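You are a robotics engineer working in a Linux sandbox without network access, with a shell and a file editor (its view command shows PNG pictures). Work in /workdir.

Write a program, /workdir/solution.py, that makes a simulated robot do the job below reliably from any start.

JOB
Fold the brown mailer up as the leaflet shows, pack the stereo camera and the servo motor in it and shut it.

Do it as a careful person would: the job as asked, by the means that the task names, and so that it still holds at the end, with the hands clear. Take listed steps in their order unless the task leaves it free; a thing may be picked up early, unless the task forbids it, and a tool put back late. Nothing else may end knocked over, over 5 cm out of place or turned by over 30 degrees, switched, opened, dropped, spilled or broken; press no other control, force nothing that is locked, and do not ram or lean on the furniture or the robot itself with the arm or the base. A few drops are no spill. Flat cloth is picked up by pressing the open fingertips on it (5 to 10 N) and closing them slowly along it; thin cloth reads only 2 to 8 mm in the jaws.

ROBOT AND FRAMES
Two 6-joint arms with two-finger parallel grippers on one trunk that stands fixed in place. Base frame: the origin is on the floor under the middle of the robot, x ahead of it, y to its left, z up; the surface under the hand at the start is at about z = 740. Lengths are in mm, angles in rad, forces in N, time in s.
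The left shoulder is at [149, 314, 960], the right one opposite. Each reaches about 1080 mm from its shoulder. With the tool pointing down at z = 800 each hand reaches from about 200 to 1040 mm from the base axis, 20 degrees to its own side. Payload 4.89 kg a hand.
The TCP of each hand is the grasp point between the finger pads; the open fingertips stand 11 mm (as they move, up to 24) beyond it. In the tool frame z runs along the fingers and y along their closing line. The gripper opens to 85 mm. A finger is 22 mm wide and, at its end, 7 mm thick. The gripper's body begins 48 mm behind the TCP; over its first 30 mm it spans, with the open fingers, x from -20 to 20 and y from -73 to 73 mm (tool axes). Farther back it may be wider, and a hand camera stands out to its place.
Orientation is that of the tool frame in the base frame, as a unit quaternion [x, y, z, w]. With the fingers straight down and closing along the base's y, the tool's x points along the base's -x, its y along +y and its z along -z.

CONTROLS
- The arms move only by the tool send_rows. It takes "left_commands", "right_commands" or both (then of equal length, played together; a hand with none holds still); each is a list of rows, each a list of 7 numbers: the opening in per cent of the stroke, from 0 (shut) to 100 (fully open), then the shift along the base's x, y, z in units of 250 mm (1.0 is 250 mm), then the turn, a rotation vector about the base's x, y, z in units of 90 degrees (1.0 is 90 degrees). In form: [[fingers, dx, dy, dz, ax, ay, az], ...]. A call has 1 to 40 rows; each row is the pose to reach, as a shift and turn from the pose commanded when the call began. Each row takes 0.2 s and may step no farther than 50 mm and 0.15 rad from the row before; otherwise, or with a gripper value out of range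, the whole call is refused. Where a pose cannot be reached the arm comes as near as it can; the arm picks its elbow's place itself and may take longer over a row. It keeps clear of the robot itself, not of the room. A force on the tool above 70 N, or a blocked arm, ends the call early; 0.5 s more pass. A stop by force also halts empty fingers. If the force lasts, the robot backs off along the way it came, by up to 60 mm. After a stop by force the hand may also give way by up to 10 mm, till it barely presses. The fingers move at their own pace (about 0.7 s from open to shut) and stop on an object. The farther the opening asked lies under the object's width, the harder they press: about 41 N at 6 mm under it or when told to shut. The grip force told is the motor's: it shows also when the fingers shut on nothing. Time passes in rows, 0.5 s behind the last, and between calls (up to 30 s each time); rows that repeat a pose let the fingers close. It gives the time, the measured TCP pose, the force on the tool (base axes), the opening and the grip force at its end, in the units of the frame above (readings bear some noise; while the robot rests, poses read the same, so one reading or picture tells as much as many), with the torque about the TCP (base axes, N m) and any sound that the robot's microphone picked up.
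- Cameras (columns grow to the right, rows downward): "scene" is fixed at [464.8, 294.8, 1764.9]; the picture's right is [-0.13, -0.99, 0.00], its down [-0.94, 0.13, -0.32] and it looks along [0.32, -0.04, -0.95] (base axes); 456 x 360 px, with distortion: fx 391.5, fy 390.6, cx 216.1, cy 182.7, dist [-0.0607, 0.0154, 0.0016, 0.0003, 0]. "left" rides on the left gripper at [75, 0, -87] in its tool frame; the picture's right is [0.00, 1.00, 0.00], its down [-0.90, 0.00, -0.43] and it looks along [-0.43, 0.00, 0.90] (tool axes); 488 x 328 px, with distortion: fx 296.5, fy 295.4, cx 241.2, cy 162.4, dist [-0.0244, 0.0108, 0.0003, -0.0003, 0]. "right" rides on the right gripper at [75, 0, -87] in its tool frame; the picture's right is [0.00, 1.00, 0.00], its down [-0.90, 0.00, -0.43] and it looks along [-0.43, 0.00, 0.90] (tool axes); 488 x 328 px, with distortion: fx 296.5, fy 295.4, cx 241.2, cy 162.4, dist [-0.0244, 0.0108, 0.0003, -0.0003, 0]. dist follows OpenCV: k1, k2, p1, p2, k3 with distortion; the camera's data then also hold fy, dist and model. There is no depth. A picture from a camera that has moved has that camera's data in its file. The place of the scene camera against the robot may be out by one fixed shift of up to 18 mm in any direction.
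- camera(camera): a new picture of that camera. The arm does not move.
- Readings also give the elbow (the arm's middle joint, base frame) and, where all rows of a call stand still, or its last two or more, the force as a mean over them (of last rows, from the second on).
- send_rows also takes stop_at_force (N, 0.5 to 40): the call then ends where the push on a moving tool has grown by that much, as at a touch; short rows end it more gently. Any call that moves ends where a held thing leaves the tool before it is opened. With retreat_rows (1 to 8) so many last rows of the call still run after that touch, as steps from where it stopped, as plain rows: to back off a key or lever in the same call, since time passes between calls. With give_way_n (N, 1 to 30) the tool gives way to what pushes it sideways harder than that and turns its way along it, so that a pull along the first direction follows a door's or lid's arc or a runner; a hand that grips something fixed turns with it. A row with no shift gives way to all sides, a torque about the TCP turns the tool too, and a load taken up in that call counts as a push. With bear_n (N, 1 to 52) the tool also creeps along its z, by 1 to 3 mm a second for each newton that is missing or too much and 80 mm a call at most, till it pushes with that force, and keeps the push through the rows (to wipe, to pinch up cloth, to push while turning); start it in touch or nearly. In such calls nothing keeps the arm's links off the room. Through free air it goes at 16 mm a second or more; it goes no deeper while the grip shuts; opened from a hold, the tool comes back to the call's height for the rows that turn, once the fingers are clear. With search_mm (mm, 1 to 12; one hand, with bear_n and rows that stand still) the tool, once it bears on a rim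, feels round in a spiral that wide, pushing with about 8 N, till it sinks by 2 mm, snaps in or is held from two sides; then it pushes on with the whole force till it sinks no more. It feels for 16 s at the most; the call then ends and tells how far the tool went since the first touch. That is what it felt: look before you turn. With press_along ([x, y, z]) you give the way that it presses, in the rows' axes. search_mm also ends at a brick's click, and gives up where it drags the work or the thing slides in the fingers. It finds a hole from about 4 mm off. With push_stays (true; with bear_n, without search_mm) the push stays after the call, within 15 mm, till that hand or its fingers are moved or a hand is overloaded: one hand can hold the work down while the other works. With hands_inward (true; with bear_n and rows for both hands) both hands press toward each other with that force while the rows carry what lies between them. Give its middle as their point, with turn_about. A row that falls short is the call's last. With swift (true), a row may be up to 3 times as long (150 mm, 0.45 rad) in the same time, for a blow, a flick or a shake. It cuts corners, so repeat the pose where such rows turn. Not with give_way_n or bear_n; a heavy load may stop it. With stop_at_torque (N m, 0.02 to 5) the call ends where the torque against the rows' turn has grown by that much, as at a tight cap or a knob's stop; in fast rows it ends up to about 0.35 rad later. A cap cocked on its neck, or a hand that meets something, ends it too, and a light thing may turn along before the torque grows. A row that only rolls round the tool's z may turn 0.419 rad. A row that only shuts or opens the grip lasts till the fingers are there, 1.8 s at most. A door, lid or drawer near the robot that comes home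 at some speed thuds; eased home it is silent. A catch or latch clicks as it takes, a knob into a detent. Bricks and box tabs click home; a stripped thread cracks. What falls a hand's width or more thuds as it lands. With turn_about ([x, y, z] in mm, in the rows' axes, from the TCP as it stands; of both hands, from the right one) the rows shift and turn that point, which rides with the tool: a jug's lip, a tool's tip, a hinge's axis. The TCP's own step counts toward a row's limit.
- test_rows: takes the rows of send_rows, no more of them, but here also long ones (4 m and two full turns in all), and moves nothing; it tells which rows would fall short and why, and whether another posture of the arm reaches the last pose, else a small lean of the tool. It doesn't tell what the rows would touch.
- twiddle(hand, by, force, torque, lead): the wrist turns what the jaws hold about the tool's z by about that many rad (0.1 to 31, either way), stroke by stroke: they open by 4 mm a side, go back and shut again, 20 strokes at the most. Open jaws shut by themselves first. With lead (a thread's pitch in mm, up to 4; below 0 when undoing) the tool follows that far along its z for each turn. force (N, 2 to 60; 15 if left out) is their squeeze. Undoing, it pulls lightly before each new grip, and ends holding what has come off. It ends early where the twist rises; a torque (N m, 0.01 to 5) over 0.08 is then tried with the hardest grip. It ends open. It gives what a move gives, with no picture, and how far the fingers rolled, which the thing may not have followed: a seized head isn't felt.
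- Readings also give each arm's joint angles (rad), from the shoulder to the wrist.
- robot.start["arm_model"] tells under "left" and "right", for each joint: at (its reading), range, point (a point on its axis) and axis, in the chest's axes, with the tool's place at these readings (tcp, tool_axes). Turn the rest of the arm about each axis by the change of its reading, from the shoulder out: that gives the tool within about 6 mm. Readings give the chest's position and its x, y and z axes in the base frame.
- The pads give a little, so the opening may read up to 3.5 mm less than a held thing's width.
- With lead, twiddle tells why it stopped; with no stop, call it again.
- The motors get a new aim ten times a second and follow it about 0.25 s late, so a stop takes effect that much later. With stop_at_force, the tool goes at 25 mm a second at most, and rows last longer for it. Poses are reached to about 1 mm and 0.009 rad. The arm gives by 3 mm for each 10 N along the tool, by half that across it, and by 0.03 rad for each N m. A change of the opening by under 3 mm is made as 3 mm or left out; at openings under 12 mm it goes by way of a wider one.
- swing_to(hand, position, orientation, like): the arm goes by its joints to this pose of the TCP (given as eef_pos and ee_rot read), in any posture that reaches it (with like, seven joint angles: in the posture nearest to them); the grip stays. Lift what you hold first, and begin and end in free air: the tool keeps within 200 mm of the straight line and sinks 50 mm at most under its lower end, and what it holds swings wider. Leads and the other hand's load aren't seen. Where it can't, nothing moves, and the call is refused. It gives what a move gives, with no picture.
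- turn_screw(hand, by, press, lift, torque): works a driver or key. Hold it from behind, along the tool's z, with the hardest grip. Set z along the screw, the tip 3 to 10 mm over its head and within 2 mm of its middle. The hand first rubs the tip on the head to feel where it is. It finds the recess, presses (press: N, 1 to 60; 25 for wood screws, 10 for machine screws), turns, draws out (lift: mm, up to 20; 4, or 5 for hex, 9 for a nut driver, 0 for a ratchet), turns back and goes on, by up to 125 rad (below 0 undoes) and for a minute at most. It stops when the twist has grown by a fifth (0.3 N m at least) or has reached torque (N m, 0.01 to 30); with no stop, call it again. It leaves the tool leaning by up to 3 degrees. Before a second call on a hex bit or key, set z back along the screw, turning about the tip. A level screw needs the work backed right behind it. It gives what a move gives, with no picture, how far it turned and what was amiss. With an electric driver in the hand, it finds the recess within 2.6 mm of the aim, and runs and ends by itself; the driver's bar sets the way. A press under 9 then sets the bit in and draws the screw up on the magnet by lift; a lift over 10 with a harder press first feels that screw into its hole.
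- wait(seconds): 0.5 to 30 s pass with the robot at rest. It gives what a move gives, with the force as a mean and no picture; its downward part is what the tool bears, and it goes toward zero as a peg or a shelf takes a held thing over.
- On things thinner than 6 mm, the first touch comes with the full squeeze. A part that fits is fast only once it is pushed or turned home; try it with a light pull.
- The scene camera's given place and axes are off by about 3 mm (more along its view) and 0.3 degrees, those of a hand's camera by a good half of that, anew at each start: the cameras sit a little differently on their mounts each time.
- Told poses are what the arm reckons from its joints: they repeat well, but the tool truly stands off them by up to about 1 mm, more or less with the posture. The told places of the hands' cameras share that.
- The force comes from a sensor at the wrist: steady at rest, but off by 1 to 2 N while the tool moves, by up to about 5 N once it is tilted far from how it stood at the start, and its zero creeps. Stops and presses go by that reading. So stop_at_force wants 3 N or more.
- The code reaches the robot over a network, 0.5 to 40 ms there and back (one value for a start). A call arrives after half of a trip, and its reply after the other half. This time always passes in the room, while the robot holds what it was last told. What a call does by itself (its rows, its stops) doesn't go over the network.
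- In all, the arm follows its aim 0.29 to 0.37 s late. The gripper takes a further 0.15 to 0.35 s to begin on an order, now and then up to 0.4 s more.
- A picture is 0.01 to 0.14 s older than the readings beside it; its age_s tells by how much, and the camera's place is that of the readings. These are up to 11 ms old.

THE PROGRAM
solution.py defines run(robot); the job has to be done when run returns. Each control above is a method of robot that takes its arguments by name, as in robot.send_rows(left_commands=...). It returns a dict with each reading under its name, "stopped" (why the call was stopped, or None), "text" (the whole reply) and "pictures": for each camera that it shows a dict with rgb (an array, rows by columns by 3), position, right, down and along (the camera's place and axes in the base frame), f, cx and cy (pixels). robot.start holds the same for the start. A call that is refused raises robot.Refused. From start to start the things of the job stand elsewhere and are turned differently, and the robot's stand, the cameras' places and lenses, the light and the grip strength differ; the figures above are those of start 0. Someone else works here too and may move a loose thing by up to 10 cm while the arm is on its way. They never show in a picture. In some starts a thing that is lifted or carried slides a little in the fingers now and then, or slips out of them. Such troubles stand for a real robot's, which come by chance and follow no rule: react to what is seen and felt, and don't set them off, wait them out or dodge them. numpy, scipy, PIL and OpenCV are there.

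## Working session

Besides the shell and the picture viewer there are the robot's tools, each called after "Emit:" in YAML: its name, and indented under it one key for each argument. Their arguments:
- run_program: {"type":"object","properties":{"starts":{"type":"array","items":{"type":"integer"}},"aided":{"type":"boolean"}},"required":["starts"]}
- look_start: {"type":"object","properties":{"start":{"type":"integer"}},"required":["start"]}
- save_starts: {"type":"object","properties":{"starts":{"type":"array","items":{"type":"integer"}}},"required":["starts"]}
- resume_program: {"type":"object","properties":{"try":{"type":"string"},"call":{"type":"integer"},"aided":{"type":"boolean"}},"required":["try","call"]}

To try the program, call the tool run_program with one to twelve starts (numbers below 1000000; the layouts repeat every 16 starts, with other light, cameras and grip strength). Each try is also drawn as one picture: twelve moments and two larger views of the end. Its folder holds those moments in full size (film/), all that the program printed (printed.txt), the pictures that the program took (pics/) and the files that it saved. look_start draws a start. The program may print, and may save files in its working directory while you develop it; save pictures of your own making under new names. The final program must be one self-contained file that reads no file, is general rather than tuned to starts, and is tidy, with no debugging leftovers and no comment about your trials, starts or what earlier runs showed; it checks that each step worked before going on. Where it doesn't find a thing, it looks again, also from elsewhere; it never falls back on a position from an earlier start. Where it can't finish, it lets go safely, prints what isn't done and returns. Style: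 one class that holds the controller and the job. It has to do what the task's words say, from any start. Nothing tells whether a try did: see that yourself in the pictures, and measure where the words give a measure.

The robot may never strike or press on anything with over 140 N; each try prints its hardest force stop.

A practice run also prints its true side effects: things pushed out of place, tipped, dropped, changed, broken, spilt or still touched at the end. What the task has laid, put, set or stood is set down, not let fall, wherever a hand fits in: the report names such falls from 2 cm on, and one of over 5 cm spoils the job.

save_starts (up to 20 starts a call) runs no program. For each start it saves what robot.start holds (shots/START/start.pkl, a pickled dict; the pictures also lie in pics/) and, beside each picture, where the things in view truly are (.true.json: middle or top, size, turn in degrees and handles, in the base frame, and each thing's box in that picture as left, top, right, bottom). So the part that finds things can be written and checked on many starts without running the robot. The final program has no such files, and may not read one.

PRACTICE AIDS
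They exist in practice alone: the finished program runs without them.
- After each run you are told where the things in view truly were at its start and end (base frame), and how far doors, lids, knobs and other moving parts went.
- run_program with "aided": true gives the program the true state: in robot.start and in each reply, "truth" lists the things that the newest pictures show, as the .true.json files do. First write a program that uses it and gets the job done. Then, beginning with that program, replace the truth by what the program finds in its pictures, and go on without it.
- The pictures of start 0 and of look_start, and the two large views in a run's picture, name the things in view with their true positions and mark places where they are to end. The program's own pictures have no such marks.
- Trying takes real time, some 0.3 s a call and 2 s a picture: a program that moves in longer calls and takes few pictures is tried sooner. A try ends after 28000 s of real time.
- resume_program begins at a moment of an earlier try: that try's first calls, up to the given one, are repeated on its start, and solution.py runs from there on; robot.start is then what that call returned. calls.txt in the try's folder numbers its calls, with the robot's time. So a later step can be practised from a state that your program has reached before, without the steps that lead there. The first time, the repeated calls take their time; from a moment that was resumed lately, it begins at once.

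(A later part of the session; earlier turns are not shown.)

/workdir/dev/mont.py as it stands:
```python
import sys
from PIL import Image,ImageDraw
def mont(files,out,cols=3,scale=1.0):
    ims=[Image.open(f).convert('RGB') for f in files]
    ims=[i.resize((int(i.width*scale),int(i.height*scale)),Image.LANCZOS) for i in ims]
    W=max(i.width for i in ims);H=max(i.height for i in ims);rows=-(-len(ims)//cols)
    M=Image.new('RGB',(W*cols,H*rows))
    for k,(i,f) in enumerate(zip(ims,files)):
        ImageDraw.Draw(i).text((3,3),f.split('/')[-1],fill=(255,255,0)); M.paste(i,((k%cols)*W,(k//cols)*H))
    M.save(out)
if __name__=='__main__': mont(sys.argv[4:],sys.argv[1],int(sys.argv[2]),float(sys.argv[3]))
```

View /workdir/pics/m.png

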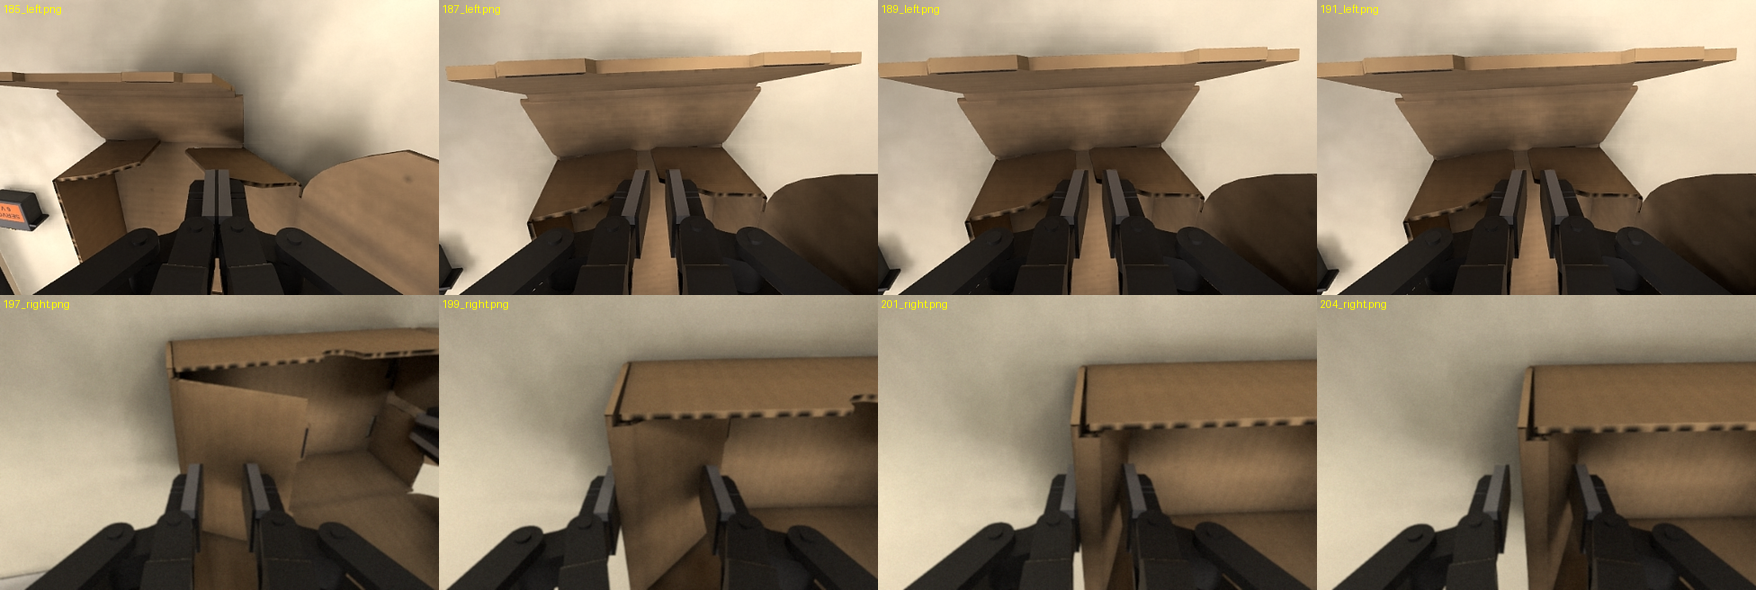

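```bash
cd /workdir; ls; wc -l src/* dev/*; cat src/a_head.py src/b_motion.py
```

```text
dev
pics
runs
shots
solution.py
src
start0
   89 src/a_head.py
  115 src/b_motion.py
  217 src/d_fold.py
   16 dev/build.py
   12 dev/cam.py
   18 dev/e1.py
   22 dev/e2.py
   13 dev/geom.py
   81 dev/harness.py
    2 dev/last.sh
   98 dev/lib0.py
   45 dev/mock.py
   11 dev/mont.py
    4 dev/pm.sh
   38 dev/s1.py
   36 dev/s2.py
   19 dev/s3.py
  172 dev/sim.py
   29 dev/t1.py
 1037 total
"""Folds the brown mailer, packs the stereo camera and the servo motor in it and shuts it.

Lengths are in mm and angles in degrees unless said otherwise.  The mailer's frame has its origin in the
middle of the base panel, u to the mailer's right, v toward the lid and w up.  Points on the card are
given as they lie on the flat blank.  A hand's pose is that of the middle between its fingertips.
"""
import cv2
import numpy as np
from scipy.optimize import least_squares
from scipy.spatial.transform import Rotation

HANDS = ("left", "right")
SIDE = {"left": -1, "right": 1}
OTHER = {"left": "right", "right": "left"}
U, V, W = np.eye(3)
OPEN = 85.0
HALF_CARD = 1.5
FINGER = 6.5


def sin(degrees):
    return np.sin(np.radians(degrees))


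def cos(degrees):
    return np.cos(np.radians(degrees))


def unit(vector):
    return np.asarray(vector, float) / np.linalg.norm(vector)


def shift(*vector):
    pose = np.eye(4)
    pose[:3, 3] = np.ravel(vector)
    return pose


def spin(axis, degrees, about=(0, 0, 0)):
    pose = np.eye(4)
    pose[:3, :3] = cv2.Rodrigues(unit(axis) * np.radians(degrees))[0]
    pose[:3, 3] = about - pose[:3, :3] @ about
    return pose


def frame(origin, along, camera):
    """The hand's pose with the fingers pointing `along` and its camera on the side `camera`."""
    z = unit(along)
    y = unit(np.cross(z, camera))
    pose = shift(origin)
    pose[:3, :3] = np.column_stack([np.cross(y, z), y, z])
    return pose


def apply(pose, points):
    return np.asarray(points, float) @ pose[:3, :3].T + pose[:3, 3]


def turn_between(first, second):
    return Rotation.from_matrix(second[:3, :3] @ first[:3, :3].T).as_rotvec()


def tip_reach(gap):
    """How far the fingertips stand beyond the TCP: they swing forward as the gripper shuts."""
    return 11 + 57.15 * (np.sqrt(1 - (gap / 114.3 - 0.103) ** 2) - 0.767)


def creases():
    """For each panel of the blank: the panel it hangs on, a point on the crease and the crease's axis."""
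    table = {"front": (None, -54 * V, -U), "back": (None, 54 * V, U),
             "lid": ("back", 113 * V, U), "tuck": ("lid", 217.5 * V, U)}
    for side, s in SIDE.items():
        for name, parent, u in (("front ear", "front", 85), ("back ear", "back", 85), ("wing", "lid", 77),
                                ("outer", None, 88), ("top", side + " outer", 147), ("inner", side + " top", 154)):
            table[f"{side} {name}"] = (parent, s * u * U, -s * V)
    return table


CREASES = creases()


def flap(name):
    """Where a flap is best started: a point on its crease, the way to its edge and how far that is."""
    if name == "front":
        return np.array([-42.0, -54, 0]), -V, 58.5
    side, kind = name.split(" ", 1)
    u, v, length = {"back ear": (85, 77, 49.5), "inner": (154, 0, 57), "wing": (77, 177, 49.5)}[kind]
    return np.array([SIDE[side] * u, v, 0.0]), SIDE[side] * U, length


class MailerPacker:
    def __init__(self, robot):
        self.robot = robot
        self.now = dict(robot.start)
        self.arms = robot.start["arm_model"]
        self.aim = {hand: self.measured(hand) for hand in HANDS}
        self.gap = {hand: min(OPEN, self.now[hand + "_finger_gap"]) for hand in HANDS}
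        self.table = 740.0
        self.box = np.eye(4)
        self.folds = dict.fromkeys(CREASES, 0.0)

    # ------------------------------------------------------------------ arms

    def measured(self, hand):
        pose = shift(self.now[hand + "_eef_pos"])
        pose[:3, :3] = Rotation.from_quat(self.now[hand + "_ee_rot"]).as_matrix()
        return pose

    def tips(self, hand):
        return self.aim[hand] @ shift(tip_reach(self.gap[hand]) * W)

    def force(self, hand):
        return np.array(self.now[hand + "_force"], float)

    def chain(self, hand, joints):
        """The TCP's pose at these joint angles (rad), with a point on each joint's axis and the axes."""
        arm = self.arms[hand]
        pose, points, axes = shift(self.now["chest position"]), [], []
        for k, angle in zip((0, 1, 3, 4, 5, 6), joints):
            point, axis = np.array(arm["point"][k]), np.array(arm["axis"][k])
            points.append(apply(pose, point))
            axes.append(pose[:3, :3] @ axis)
            pose = pose @ spin(axis, np.degrees(angle - arm["at"][k]), point)
        tool = frame(arm["tcp"], arm["tool_axes"][2], arm["tool_axes"][0])
        return pose @ tool, np.array(points), np.array(axes)

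    def joints_for(self, hand, tcp):
        """Joint angles for a pose of the TCP in the arm's starting posture, or None where it is out of reach."""
        joints = np.delete(self.arms[hand]["at"], 2).astype(float)
        for _ in range(40):
            pose, points, axes = self.chain(hand, joints)
            z = pose[:3, 2]
            error = np.r_[(tcp[:3, 3] - pose[:3, 3]) / 300, np.cross(z, tcp[:3, 2])]
            if np.abs(error).max() < 1e-3:
                roll = turn_between(pose, tcp) @ axes[5]
                joints[5] = (joints[5] + roll + np.pi) % (2 * np.pi) - np.pi
                return joints
            slope = np.hstack([np.cross(axes, pose[:3, 3] - points) / 300, axes - np.outer(axes @ z, z)])[:5].T
            step = np.linalg.solve(slope.T @ slope + 1e-4 * np.eye(5), slope.T @ error)
            joints[:5] += step * min(1, 0.35 / np.abs(step).max())
        return None

    def rows_for(self, hand, way, step, turn):
        """Cuts a list of (pose, gap) into short steps of (TCP pose, gap)."""
        last, rows = self.tips(hand), []
        for pose, gap in way:
            move, rotation = pose[:3, 3] - last[:3, 3], turn_between(last, pose)
            swing = 24 * np.linalg.norm(rotation)
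            count = int(np.ceil(max(np.linalg.norm(move) / step, (np.linalg.norm(move) + swing) / 36,
                                    np.degrees(np.linalg.norm(rotation)) / turn, 1) - 1e-6))
            for part in np.arange(1, count + 1) / count:
                row = shift(last[:3, 3] + part * move)
                row[:3, :3] = cv2.Rodrigues(part * rotation)[0] @ last[:3, :3]
                rows.append((row @ shift(-tip_reach(gap) * W), gap))
            last = pose
        return rows

    def move(self, ways, step=36, turn=8, **options):
        """Plays a list of (pose, gap) for one or both hands.  Gives the reason of an early stop, or None."""
        rows = {hand: self.rows_for(hand, way, step, turn) for hand, way in ways.items()}
        for first in range(0, max(map(len, rows.values())), 40):
            count = min(40, max(map(len, rows.values())) - first)
            parts = {hand: [way[min(first + k, len(way) - 1)] for k in range(count)] for hand, way in rows.items()}
            commands = {hand + "_commands": [
                [float(np.clip(100 * gap / OPEN, 0, 100))]
                + ((pose[:3, 3] - self.aim[hand][:3, 3]) / 250).tolist()
                + (turn_between(self.aim[hand], pose) / (np.pi / 2)).tolist() for pose, gap in part]
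                for hand, part in parts.items()}
            self.now.update(self.robot.send_rows(**commands, **options))
            for hand, part in parts.items():
                self.aim[hand], self.gap[hand] = part[-1]
                if self.now["stopped"] or "out of reach" in self.now["text"]:
                    self.aim[hand] = self.measured(hand)
            if self.now["stopped"]:
                return self.now["stopped"]
        return None

    def grip(self, hand, gap):
        self.move({hand: [(self.tips(hand), gap)] * 4})

    def back_off(self, hand, distance, gap=None):
        self.move({hand: [(self.tips(hand) @ shift(-distance * W), self.gap[hand] if gap is None else gap)]})

    def route(self, hand, goal, gap, via=()):
        """A way through free air over the points `via`; the hand turns as its joints allow."""
        start = self.tips(hand)
        first = np.delete(self.now[hand + "_joint angles"], 2)
        last = self.joints_for(hand, goal @ shift(-tip_reach(gap) * W))
        if last is None:
            raise RuntimeError(f"the {hand} hand can't reach its place")
        corners = np.array([start[:3, 3], *via, goal[:3, 3]])
        lengths = np.r_[0, np.cumsum(np.linalg.norm(np.diff(corners, axis=0), axis=1) + 1e-6)]
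        count = int(max(lengths[-1] / 30, np.abs(last - first).max() / 0.1, 1)) + 1
        way = []
        for part in np.arange(1, count) / count:
            pose = self.chain(hand, first + part * (last - first))[0]
            pose[:3, 3] = [np.interp(part * lengths[-1], lengths, axis) for axis in corners.T]
            way.append((pose, gap))
        return way + [(goal, gap)]

    def travel(self, hand, goal, gap, via=()):
        if self.move({hand: self.route(hand, goal, gap, via)}):
            raise RuntimeError(f"the {hand} hand met something on its way")
```

```bash
cd /workdir; cat src/d_fold.py
```

```text
    # ------------------------------------------------------------------ folding

    def panel(self, name, folds=None):
        """Where the points of a panel of the flat blank stand, with the creases as they are or at `folds`."""
        if name is None:
            return self.box
        parent, point, axis = CREASES[name]
        return self.panel(parent, folds) @ spin(axis, {**self.folds, **(folds or {})}[name], point)

    def pinch(self, hand, pose, to=0, gap=34, via=(), standoff=70):
        """Comes up along the fingers and shuts them on the card, or to the gap `to` as a loose fork."""
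        self.travel(hand, pose @ shift(-standoff * W), gap, via)
        self.move({hand: [(pose, gap)]}, step=15)
        self.move({hand: [(pose, part) for part in np.linspace(gap, to, 5)[1:]] + [(pose, to)] * 3})

    def bend(self, hand, name, grasp, *stages, press=0.0, hold=0):
        """Carries a panel in the fingers so that the creases go through the given angles."""
        way = []
        for stage in stages:
            count = int(np.ceil(max(abs(angle - self.folds[key]) for key, angle in stage.items()) / 6)) or 1
            start = dict(self.folds)
            for part in np.arange(1, count + 1) / count:
                self.folds.update({key: start[key] + part * (angle - start[key]) for key, angle in stage.items()})
                way.append((shift(-press * W) @ self.panel(name) @ grasp, self.gap[hand]))
        self.move({hand: way + way[-1:] * hold})

    def let_go(self, hand, gap=26, distance=80):
        self.grip(hand, gap)
        self.back_off(hand, distance)

    def bear_down(self, hand, newtons, free):
        """Sets the hand's height so that it pushes down with this force; `free` is its reading in free air."""
        for _ in range(4):
            missing = newtons - (self.force(hand) - free)[2]
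            if abs(missing) < 0.25 * newtons:
                return
            self.move({hand: [(shift(-np.clip(missing / 3.5, -3, 3) * W) @ self.tips(hand), self.gap[hand])] * 2})

    def tip_up(self, hand, name, camera, angle=55, depth=13, via=()):
        """Starts a flat flap with one hand: one fingertip bears on the crease, the other pad carries the edge up."""
        crease, out, length = flap(name)
        axis, heel = np.cross(out, W), crease - 1.5 * out + HALF_CARD * W
        span = length + 1.5 - FINGER

        def straddle(fold, height, slack):
            flat = frame(heel + (FINGER + (span + max(slack, 0)) / 2) * out, -W, camera)
            return self.box @ shift(height * W) @ spin(axis, 0.97 * fold - 2, heel) @ flat, span + slack

        self.travel(hand, *straddle(0, 70, 7), via)
        self.move({hand: [straddle(0, 4, 7)]}, step=15)
        self.move({hand: [straddle(0, -depth, 7)] * 2}, step=4)
        self.move({hand: [straddle(0, -depth, slack) for slack in (3, -1, -9, -9, -9, -9)]})
        arc = [straddle(fold, -depth, -9) for fold in (2, 4, 7, *np.linspace(10, angle, 12))]
        self.move({hand: arc + arc[-1:] * 10})
        self.move({hand: [straddle(fold, -depth, -9) for fold in np.linspace(angle, 24, 6)[1:]]
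                   + [straddle(24, -7, 0), straddle(24, -2, 0), straddle(24, 2, 9), straddle(24, 5, 9), straddle(24, 65, 9)]})
        self.folds[name] = 0.34 * angle

    def scoop(self, hand, name, camera):
        """Slides the lower finger under a started flap of the loose blank and pinches it by its edge."""
        crease, out, length = flap(name)
        edge = crease + length * (cos(self.folds[name]) * out + sin(self.folds[name]) * W)
        up, inward = cos(43) * out + sin(43) * W, cos(43) * W - sin(43) * out

        def jaws(ahead, height, gap):
            return self.box @ frame(edge - ahead * out + height * W - 11 * up + (gap / 2 - 1.5) * inward, -up, camera), gap

        self.travel(hand, *jaws(-25, 60, 24))
        self.move({hand: [jaws(-25, 0, 24), jaws(0, -1, 24)]}, step=8)
        self.move({hand: [jaws(0, 3, 24), jaws(0, 7, 17), jaws(0, 11, 10)] + [jaws(0, 14, 0)] * 4})
        self.box = self.box @ shift(length * (cos(self.folds[name]) - cos(43)) * out)
        self.folds[name] = 43
        grasp = frame(crease + (length - 11) * out, -out, camera)
        self.bend(hand, name, grasp, {name: 43})
        return grasp

    def shovel(self, hand, name, camera, grasp, to, via=()):
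        """With the mailer held, the lower finger slides under a started flap and lifts it into the jaws."""
        crease, out, length = flap(name)
        inward, low = cos(52) * W - sin(52) * out, max(4.5, length * sin(self.folds[name]) - 13)

        def lower_tip(distance, height):
            tip = crease + distance * out + height * W
            return self.box @ frame(tip + 20 * inward, -(cos(52) * out + sin(52) * W), camera), 40

        self.travel(hand, *lower_tip(length + 18, 55), via)
        self.folds[name] = 55
        goal, normal = self.panel(name) @ grasp, self.panel(name)[:3, 2]
        self.move({hand: [lower_tip(length + 13, low), lower_tip(length - 14, low), lower_tip(22, 17),
                          (shift(18.5 * normal) @ goal, 40)]}, step=8)
        self.move({hand: [(shift((gap - 3) / 2 * normal) @ goal, gap) for gap in (33, 26, 19, 12)] + [(goal, to)] * 4})

    def front_grasp(self, u, slant=0.0, camera=U, up=27):
        return frame((u, -54 - up, 0), (-sin(slant), cos(slant), 0), camera)

    def ear_grasp(self, side, wall, slant, out, up):
        s, t = SIDE[side], 1 if wall == "back" else -1
        return frame((s * (85 + out), t * (54 + up), 0), (-s * sin(slant), -t * cos(slant), 0), s * t * U)

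    def hold_grasp(self, hand):
        return self.front_grasp(42 * SIDE[hand], 25 * SIDE[hand], SIDE[hand] * U)

    def hold_front(self, hand):
        """Takes over the front wall from the other hand.  Bearing on the table with it holds the mailer still."""
        free = self.force(hand)
        self.pinch(hand, shift(-1 * W) @ self.panel("front") @ self.hold_grasp(hand), via=self.detour(hand), standoff=60)
        self.let_go(OTHER[hand])
        self.bear_down(hand, 9, free)

    def detour(self, hand, v=None):
        here = apply(np.linalg.inv(self.box), self.tips(hand)[:3, 3])
        return [apply(self.box, (SIDE[hand] * max(abs(here[0]), 130), here[1] if v is None else v, max(here[2], 125)))]

    def raise_front_wall(self):
        """One hand presses the base down, the other lifts the front wall by its edge, takes it and creases it."""
        crease, out, length = flap("front")
        pin = self.box @ frame((crease[0], 42, HALF_CARD), (-0.35, -0.42, -0.84), U + 0.6 * V)
        self.travel("right", shift(70 * W) @ pin, 0, self.detour("right"))
        self.move({"right": [(shift(4 * W) @ pin, 0)]}, step=15)
        free = self.force("right")
        self.move({"right": [(shift(-4 * W) @ pin, 0)] * 2}, step=3)
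        self.bear_down("right", 16, free)

        def pad(fold, reach, height=0.0):
            tip = crease + reach * (cos(fold) * out + sin(fold) * W) + (height - min(fold / 3.5, 8)) * W
            return self.box @ frame(tip + 24 * (sin(12) * W - cos(12) * out), -(sin(12) * out + cos(12) * W), -U), 48

        self.travel("left", *pad(0, length + 7, 70), self.detour("left"))
        self.move({"left": [pad(0, length + 7, 5)]}, step=15)
        self.move({"left": [pad(0, length + 7, -1), pad(0, length - 5, -1), pad(0, length - 5, -1)]}, step=2.5)
        self.move({"left": [pad(fold, length - 5 + fold / 15, -1) for fold in (2, 4, 7, *range(10, 56, 5), 55, 55, 55, 55)]
                   + [pad(35, length + 1, 6), pad(25, length + 16, 12), pad(25, length + 20, 35)]})
        self.folds["front"] = 17
        grasp = self.hold_grasp("left")
        self.shovel("left", "front", -U, grasp, 0)
        self.move({"right": [(shift(apply(self.box, (170, 0, 110))) @ shift(-pin[:3, 3]) @ pin, 0)]})
        self.bend("left", "front", grasp, {"front": 128}, hold=12)
        self.bend("left", "front", grasp, {"front": 68})

    def raise_back_wall(self, hand):
        ear = hand + " back ear"
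        grasp = self.ear_grasp(hand, "back", 48, 20, 22)
        self.tip_up(hand, ear, -V, via=self.detour(hand))
        self.shovel(hand, ear, -V, grasp, 0)
        self.bend(hand, ear, grasp, {"back": 30, ear: 42}, {"back": 72, ear: 2}, {"back": 128, ear: -2}, press=1, hold=12)
        self.bend(hand, ear, grasp, {"back": 52, ear: 18})
        self.let_go(hand)
        self.folds["back"] = 49

    def fold_front_ear(self, hand):
        ear, grasp = hand + " front ear", self.ear_grasp(hand, "front", 0, 37, 34)
        self.pinch(hand, self.panel(ear) @ grasp, 6, via=self.detour(hand), standoff=60)
        self.bend(hand, ear, grasp, {ear: 138}, hold=10)
        self.bend(hand, ear, grasp, {ear: 64})
        self.let_go(hand, 20)

    def fold_back_ear(self, hand):
        """The hand comes in more upright than the wall leans, which keeps the arm near the robot."""
        ear, grasp = hand + " back ear", self.ear_grasp(hand, "back", 42, 29, 27)
        upright, pose = self.panel(ear, {"back": 72}) @ grasp, self.panel(ear) @ grasp
        pose[:3, :3] = upright[:3, :3]
        self.pinch(hand, pose, 20, 36, self.detour(hand), standoff=55)
        self.move({hand: [(upright, 13)] + [(upright, 6)] * 3})
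        lean, self.folds["back"] = self.folds["back"], 72
        self.bend(hand, ear, grasp, {ear: 60}, {ear: 142, "back": lean}, hold=10)
        self.bend(hand, ear, grasp, {ear: 64})
        self.let_go(hand, 20)

    def raise_side(self, hand):
        s, inner, outer = SIDE[hand], hand + " inner", hand + " outer"
        grasp = frame((183 * s, 0, 0), -s * U, -V)
        if self.folds[inner] < 10:
            self.tip_up(hand, inner, -V, 42, via=self.detour(hand))
        self.shovel(hand, inner, -V, grasp, 6, via=self.detour(hand))
        self.bend(hand, inner, grasp, {outer: 50, inner: 15}, {outer: 118, inner: -12}, hold=10)
        self.bend(hand, inner, grasp, {outer: 50, inner: 18})
        self.let_go(hand, 20, 60)

    def right_walls(self, hand):
        """The other hand stands the front wall up.  This one rights the back wall by the top of its ear and
        comes to rest on both ears of its side, which keeps both walls upright."""
        s, other, lean = SIDE[hand], OTHER[hand], self.folds["back"]
        self.bend(other, "front", self.hold_grasp(other), {"front": 90}, press=3)

        def on_ear(part, press):
            wall = lean + part * (90 - lean)
            up, inward = cos(wall) * V + sin(wall) * W, cos(wall) * W - sin(wall) * V
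            corner = 54 * V + 46.2 * up + 40 * inward + s * (95 - 7 * part) * U + press * (0.48 * -inward - 0.88 * up)
            tilt, gap = 17 * part - 10, 13 if part > 0.45 else 0
            ahead = -cos(tilt) * V - sin(tilt) * W
            return self.box @ frame(corner + (FINGER + gap / 2) * ahead, sin(tilt) * V - cos(tilt) * W, s * U), gap

        self.travel(hand, shift(60 * W) @ on_ear(0, 0)[0], 0, self.detour(hand))
        free = self.force(hand)
        self.move({hand: [on_ear(0, -4)]}, step=12)
        self.move({hand: [on_ear(0, 3)] + [on_ear(part, 4) for part in np.linspace(0, 1, 15)] + [on_ear(1, 4)]}, step=5)
        self.bear_down(hand, 18, free)
        self.folds["back"] = 90
        self.let_go(other)

    def roll_side(self, hand):
        """Pushes the inner wall over the top and down into the mailer, then squeezes it home."""
        s = SIDE[hand]

        def inner_tip(u, w, lean, gap):
            along = spin(U, 8)[:3, :3] @ (-s * sin(lean) * U - cos(lean) * W)
            middle = s * u * U + w * W + gap / 2 * (s * cos(lean) * U - sin(lean) * W)
            return self.box @ frame(middle, along, -V), gap

        self.travel(hand, *inner_tip(210, 105, 45, 0), self.detour(hand))
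        self.move({hand: [inner_tip(168, 60, 45, 0), inner_tip(130, 82, 42, 0), inner_tip(88, 98, 32, 0),
                          inner_tip(66, 94, 20, 0), inner_tip(56, 84, 8, 20)]}, step=8)
        self.move({hand: [inner_tip(54, 80, 4, 38), inner_tip(52, 76, 0, 54), inner_tip(49, 56, 0, 54),
                          inner_tip(50, 44, 0, 48), inner_tip(54, 32, 0, 38)]}, step=5)
        self.move({hand: [inner_tip(u, w, 0, 90 - u) for u, w in ((59, 26), (64, 23), (69, 22), (74, 22))]
                   + [inner_tip(84.5, 22, 0, 0)] * 5})
```

```bash
cd /workdir; cat dev/build.py dev/harness.py dev/s1.py dev/s3.py dev/last.sh dev/pm.sh
```

```text
#!/usr/bin/env python3
"""build.py                      -> final solution.py
   build.py script.py [run stage] [-stop]  -> dev solution.py"""
import sys, glob, pickle, base64
src = ''.join(open(f).read() for f in sorted(glob.glob('/workdir/src/*.py'))).rstrip() + '\n'
args = [a for a in sys.argv[1:] if not a.startswith('-')]; stop = [a[1:] for a in sys.argv[1:] if a.startswith('-')]
if args:
    src += open('/workdir/dev/harness.py').read() + open(args[0]).read()
    state, resume = '', None
    if len(args) > 1:
        d = glob.glob('/workdir/runs/%03d_*' % int(args[1]))[0]; resume = args[3] if len(args) > 3 else args[2]
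        raw = open('%s/state_%s.pk' % (d, args[2]), 'rb').read(); state = base64.b64encode(raw).decode()
        print('resume try', d.split('/')[-1], 'call', pickle.loads(raw)[0])
    src += '\nSTATE = %r\nRESUME = %r\nSTOP = _STOP = %r\n' % (state, resume, stop[0] if stop else None)
compile(src, 'solution.py', 'exec')
open('/workdir/solution.py', 'w').write(src)


# ======================================================================= dev harness
import builtins, pickle, base64, traceback, time as _time
np.set_printoptions(precision=1, suppress=True, linewidth=200)
_log = open('log.txt', 'w')
def print(*a, **k):
    builtins.print(*a, **k, file=_log, flush=True)
SHORT = {n: ''.join(w[0] for w in n.split()) for n in CREASES}
TRUE = {'front wall': 'front', 'back wall': 'back', 'lid': 'lid', 'tuck flap': 'tuck'}
for _s in HANDS:
    for _a, _b in (('front ear', 'front ear'), ('back ear', 'back ear'), ('outer wall', 'outer'), ('wall top', 'top'), ('inner wall', 'inner'), ('lid wing', 'wing')):
        TRUE[f'{_s} {_a}'] = f'{_s} {_b}'
class Counted:
    def __init__(s, robot, n):
        s._r, s.n, s.start, s.Refused, s.truth = robot, n, dict(robot.start), robot.Refused, {}
        s.note(robot.start)
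    def note(s, rep):
        t = rep.get('truth')
        if t:
            s.seen = {x['name']: x for x in (t.get('things', t) if isinstance(t, dict) else t)}
            s.truth.update(s.seen)
    def __getattr__(s, name):
        f = getattr(s._r, name)
        def call(**k):
            rep = f(**k); s.n += 1; s.note(rep)
            more = [l for l in rep.get('text', '').split('\n') if l and not l.startswith(('left_', 'right_', 'chest', 'time_s', 'left joints', 'right joints'))]
            if name != 'camera' and more and not (len(more) == 1 and 'mean' in more[0]): print('   [%d]' % s.n, ' | '.join(more)[:260])
            return rep
        return call
class Dev(MailerPacker):
    verbose = False
    def stage(s, name):
        if s.skip and s.skip != name: return False
        s.skip = None
        if name == STOP: raise StopIteration
        pickle.dump((s.robot.n, {k: v for k, v in s.__dict__.items() if k not in ('robot', 'skip', 'verbose')} | {'now': {k: v for k, v in s.now.items() if k != 'pictures'}}, s.robot.truth), open('state_%s.pk' % name, 'wb'))
        print('== %s call %d t %.0f' % (name, s.robot.n, s.now['time_s']))
        return True
    def true_box(s):
        t = s.robot.truth['brown mailer']
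        return shift(*t['centre'][:2], s.table + HALF_CARD) @ spin(W, t['yaw'])
    def true_folds(s):
        return {TRUE[n[13:]]: t['now'] for n, t in s.robot.seen.items() if n[13:] in TRUE}
    def tell(s, tag='', cam='scene'):
        s.robot.camera(camera=cam); s.told(tag)
    def told(s, tag=''):
        if 'brown mailer' not in s.robot.truth: return
        D = np.linalg.inv(s.box) @ s.true_box(); t = s.robot.truth['brown mailer']
        print('  T', tag, ' '.join('%s%d' % (SHORT[k], a) for k, a in sorted(s.true_folds().items()) if abs(a) > 2), '| d', D[:2, 3], '%.0f' % np.degrees(np.arctan2(D[1, 0], D[0, 0])),
              'z%.0f tilt%s' % (t['centre'][2], t.get('tilt')), '' if 'brown mailer' in s.robot.seen else 'UNSEEN', *s.hands())
    def hands(s, which=None):
        return ['%s%s g%.1f/%.0f' % (h[0].upper(), (s.box[:3, :3].T @ s.force(h)).round(0), s.now[h + '_finger_gap'], s.now[h + '_gripper_force']) for h in which or HANDS if which or np.linalg.norm(s.force(h)) > 1.5]
    def move(s, ways, *a, **k):
        r = super().move(ways, *a, **k)
        if s.verbose:
            print('   m%d' % s.robot.n, *[apply(np.linalg.inv(s.box), s.tips(h)[:3, 3]) for h in ways], *s.hands(ways), *[x for x in s.hands() if x[0].lower() not in [h[0] for h in ways]])
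        return r
    def peek(s, hand, eye, at, down=-W, via=()):
        """aim a hand camera (box frame)"""
        eye, at = apply(s.box, eye), apply(s.box, at)
        along = unit(at - eye); dn = s.box[:3, :3] @ np.array(down, float); dn = unit(dn - along * (dn @ along))
        R = np.column_stack([np.cross(dn, along), dn, along]) @ np.array([[0, 1, 0], [-.903, 0, -.43], [-.43, 0, .903]])
        P = shift(eye - R @ [75, 0, -87]); P[:3, :3] = Rotation.from_matrix(R).as_matrix()
        s.travel(hand, P @ shift(tip_reach(s.gap[hand]) * W), s.gap[hand], via)
def run(robot):
    n, state, truth = pickle.loads(base64.b64decode(STATE)) if STATE else (0, None, {})
    r = Counted(robot, n)
    if state:
        r.truth = {**truth, **r.truth}; r.seen = r.truth
        b = Dev.__new__(Dev); b.__dict__.update(state); b.robot = r
    else:
        b = Dev(r)
    b.skip = RESUME
    try:
        script(b)
        b.skip = None; b.stage('end')
    except StopIteration:
        b.skip = None; globals()['STOP'] = None; b.stage(_STOP)
    except Exception:
        print(traceback.format_exc()[-900:])
def look(b,tag,cam='scene'):
    b.tell(tag,cam); b.box=b.true_box()
def script(b):
    spot = shift(420, 15, 741.5) @ spin(W, -90)
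    b.verbose = True
    if b.stage('slide'):
        b.bend('left','left inner',b.g,{'left inner':75})
        start=b.box; way=[]; rot=turn_between(start,spot)
        for p in np.linspace(0,1,30)[1:]:
            b.box=shift(start[:3,3]+p*(spot-start)[:3,3])@spin(W,np.degrees(rot[2])*p)@shift(-start[:3,3])@start
            way.append((b.panel('left inner')@b.g,0))
        b.move({'left':way})
        b.bend('left','left inner',b.g,{'left inner':43}); b.let_go('left',20); look(b,'left'); b.folds['left inner']=30
    if b.stage('front'):
        b.raise_front_wall(); look(b,'front')
    if b.stage('hold'):
        b.hold_front('right'); look(b,'hold')
    if b.stage('back'):
        b.raise_back_wall('left'); look(b,'back')
    b.verbose=False
    if b.stage('lbe'):
        b.fold_back_ear('left'); b.tell('lbe')
    if b.stage('lfe'):
        b.fold_front_ear('left'); b.tell('lfe')
    if b.stage('swap'):
        b.hold_front('left'); b.tell('swap')
    if b.stage('rfe'):
        b.fold_front_ear('right'); b.tell('rfe')
    if b.stage('rbe'):
        b.fold_back_ear('right'); b.tell('rbe')
    b.verbose=True
    if b.stage('rside'):
        b.raise_side('right'); b.tell('rside')
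    b.verbose=False
    if b.stage('swap2'):
        b.hold_front('right'); b.tell('swap')
    if b.stage('lside'):
        b.raise_side('left'); b.tell('lside')
def look(b,tag,cam='scene'):
    b.tell(tag,cam); b.box=b.true_box()
def film(b,hand):
    old=b.move
    def move(ways,**k):
        r=old(ways,**k)
        if hand in ways and b.tips(hand)[2,3]<830: b.tell('',hand)
        return r
    b.move=move
def script(b):
    b.verbose=True
    if b.stage('right'):
        look(b,''); b.folds['back']=51
        film(b,'left'); b.right_walls('left'); del b.move; b.tell('righted')
    if b.stage('roll'):
        film(b,'right'); b.roll_side('right'); del b.move
        b.tell('rolled')
    if b.stage('open'):
        b.grip('right',30); b.tell('opened','right')
#!/bin/bash
cat $(ls -d /workdir/runs/*/ | tail -1)log.txt | cut -c1-${1:-170}; tail -5 $(ls -d /workdir/runs/*/ | tail -1)printed.txt
#!/bin/bash
# pm.sh pattern n cols scale : montage of last n pics of last run
d=$(ls -d /workdir/runs/*/ | tail -1); rm -f /workdir/pics/m.png
python /workdir/dev/mont.py /workdir/pics/m.png ${3:-3} ${4:-1.0} $(ls ${d}pics/*$1*.png | tail -${2:-6})
```

```bash
cd /workdir; ls runs/024*/ runs/024*/pics; cat runs/024*/log.txt | cut -c1-220; dev/pm.sh right 4 2 1.5
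```

```text
runs/024_start11/:
calls.txt
film
film.png
log.txt
pics
printed.txt
solution.py
state_end.pk
state_open.pk
state_right.pk
state_roll.pk

runs/024_start11/pics:
180_scene.json
180_scene.png
181_scene.json
181_scene.png
185_left.json
185_left.png
187_left.json
187_left.png
189_left.json
189_left.png
191_left.json
191_left.png
194_scene.json
194_scene.png
197_right.json
197_right.png
199_right.json
199_right.png
201_right.json
201_right.png
202_scene.json
202_scene.png
204_right.json
204_right.png
== right call 140 t 349
  T  b51 f67 lbe76 lfe74 li32 lo40 rbe76 rfe85 ri5 ro50 | d [ 1. -1.] 0 z742 tilt0  L[ 0. -1. -1.] g19.6/0 R[ 1. -0. 11.] g2.8/21
   m142 [ 42. -54.  24.] R[ 1. -1.  5.] g3.1/21 L[ 0. -1. -1.] g19.6/0
   m143 [-95.   45.6 122.2] L[-1. -0. -0.] g0.0/20 R[ 1. -0.  4.] g3.1/21
   m144 [-95.   46.3  66.1] L[-1.  0.  0.] g0.0/21 R[ 1. -0.  4.] g3.1/22
  T  f86 lbe76 lfe81 li32 lo39 rbe76 rfe85 ri5 ro50 | d [1. 1.] 1 z743 tilt2  R[ 1. -0.  4.] g3.1/22
   m146 [-88.    3.   41.1] L[-0. -1.  8.] g13.2/0 R[2. 2. 1.] g3.6/22
  T  b89 f87 lbe84 lfe82 li32 lo39 rbe85 rfe85 ro50 | d [1. 1.] 1 z743 tilt1  L[-0. -1.  8.] g13.2/0 R[2. 2. 1.] g3.6/22
   m148 [-88.    3.   38.4] L[-1. -1. 13.] g13.7/0 R[ 2.  3. -1.] g3.6/21
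  T  b90 f87 lbe85 lfe83 li32 lo39 rbe86 rfe85 ro50 | d [1. 1.] 1 z743 tilt1  L[-1. -1. 13.] g13.7/0 R[ 2.  3. -1.] g3.6/21
   m150 [-88.   3.  37.] L[ 1. -2. 14.] g13.7/0 R[ 1.  3. -1.] g3.6/22
  T  b90 f88 lbe85 lfe83 li32 lo39 rbe86 rfe85 ro50 | d [1. 1.] 1 z743 tilt1  L[ 1. -2. 14.] g13.7/0 R[ 1.  3. -1.] g3.6/22
   m152 [ 42. -54.  24.] R[1. 1. 0.] g26.0/0 L[ 2. -0. 12.] g14.0/0
   m153 [ 75.8 -54.   96.5] R[ 0.  1. -1.] g26.0/0 L[ 1.  0. 11.] g14.0/0
  T righted b90 f88 lbe85 lfe83 li32 lo36 rfe85 ri4 ro50 | d [1. 2.] 1 z742 tilt1  L[ 1.  0. 11.] g14.0/0
== roll call 154 t 366
   m155 [210.   0. 105.] R[1. 1. 0.] g0.0/21 L[ 1. -1. 12.] g14.0/0
   m156 [65.9  0.  82.6] R[ 2. -1.  2.] g19.6/0 L[ 1. -1. 10.] g14.0/0
  T  lbe86 lfe84 li32 lo37 l-3 rfe90 ri28 ro90 rt33 | d [0. 2.] 1 z743 tilt1  L[ 1. -1. 10.] g14.0/0 R[ 2. -1.  2.] g19.6/0
   m158 [73.  0. 32.] R[0. 0. 3.] g38.4/1 L[ 3. -1. 10.] g14.0/0
  T  f89 lbe86 lfe84 li32 lo37 rfe89 ri34 ro89 rt98 | d [0. 2.] 1 z741 tilt0  L[ 3. -1. 10.] g14.0/0 R[0. 0. 3.] g38.4/1
   m160 [84.5  0.  22. ] R[-8.  0.  5.] g19.6/21 L[ 3. -0. 10.] g14.0/0
  T  f89 lbe86 lfe84 li32 lo38 rfe89 ri73 ro88 rt90 | d [0. 2.] 1 z741 tilt0  L[ 3. -0. 10.] g14.0/0 R[-8.  0.  5.] g19.6/21
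  T rolled f89 lbe86 lfe84 li32 lo38 rfe89 ri73 ro88 rt90 | d [0. 2.] 1 z741 tilt0  L[ 3. -0. 10.] g14.0/0 R[-8.  0.  5.] g19.6/21
== open call 162 t 382
   m163 [84.5  0.  22. ] R[-2. -1.  0.] g30.5/0 L[ 3. -1. 10.] g14.0/0
  T opened f89 lbe86 lfe84 li32 lo38 rfe89 ri72 ro88 rt89 | d [0. 2.] 1 z742 tilt0  L[ 3. -1. 10.] g14.0/0 R[-2. -1.  0.] g30.5/0
== end call 164 t 385
```

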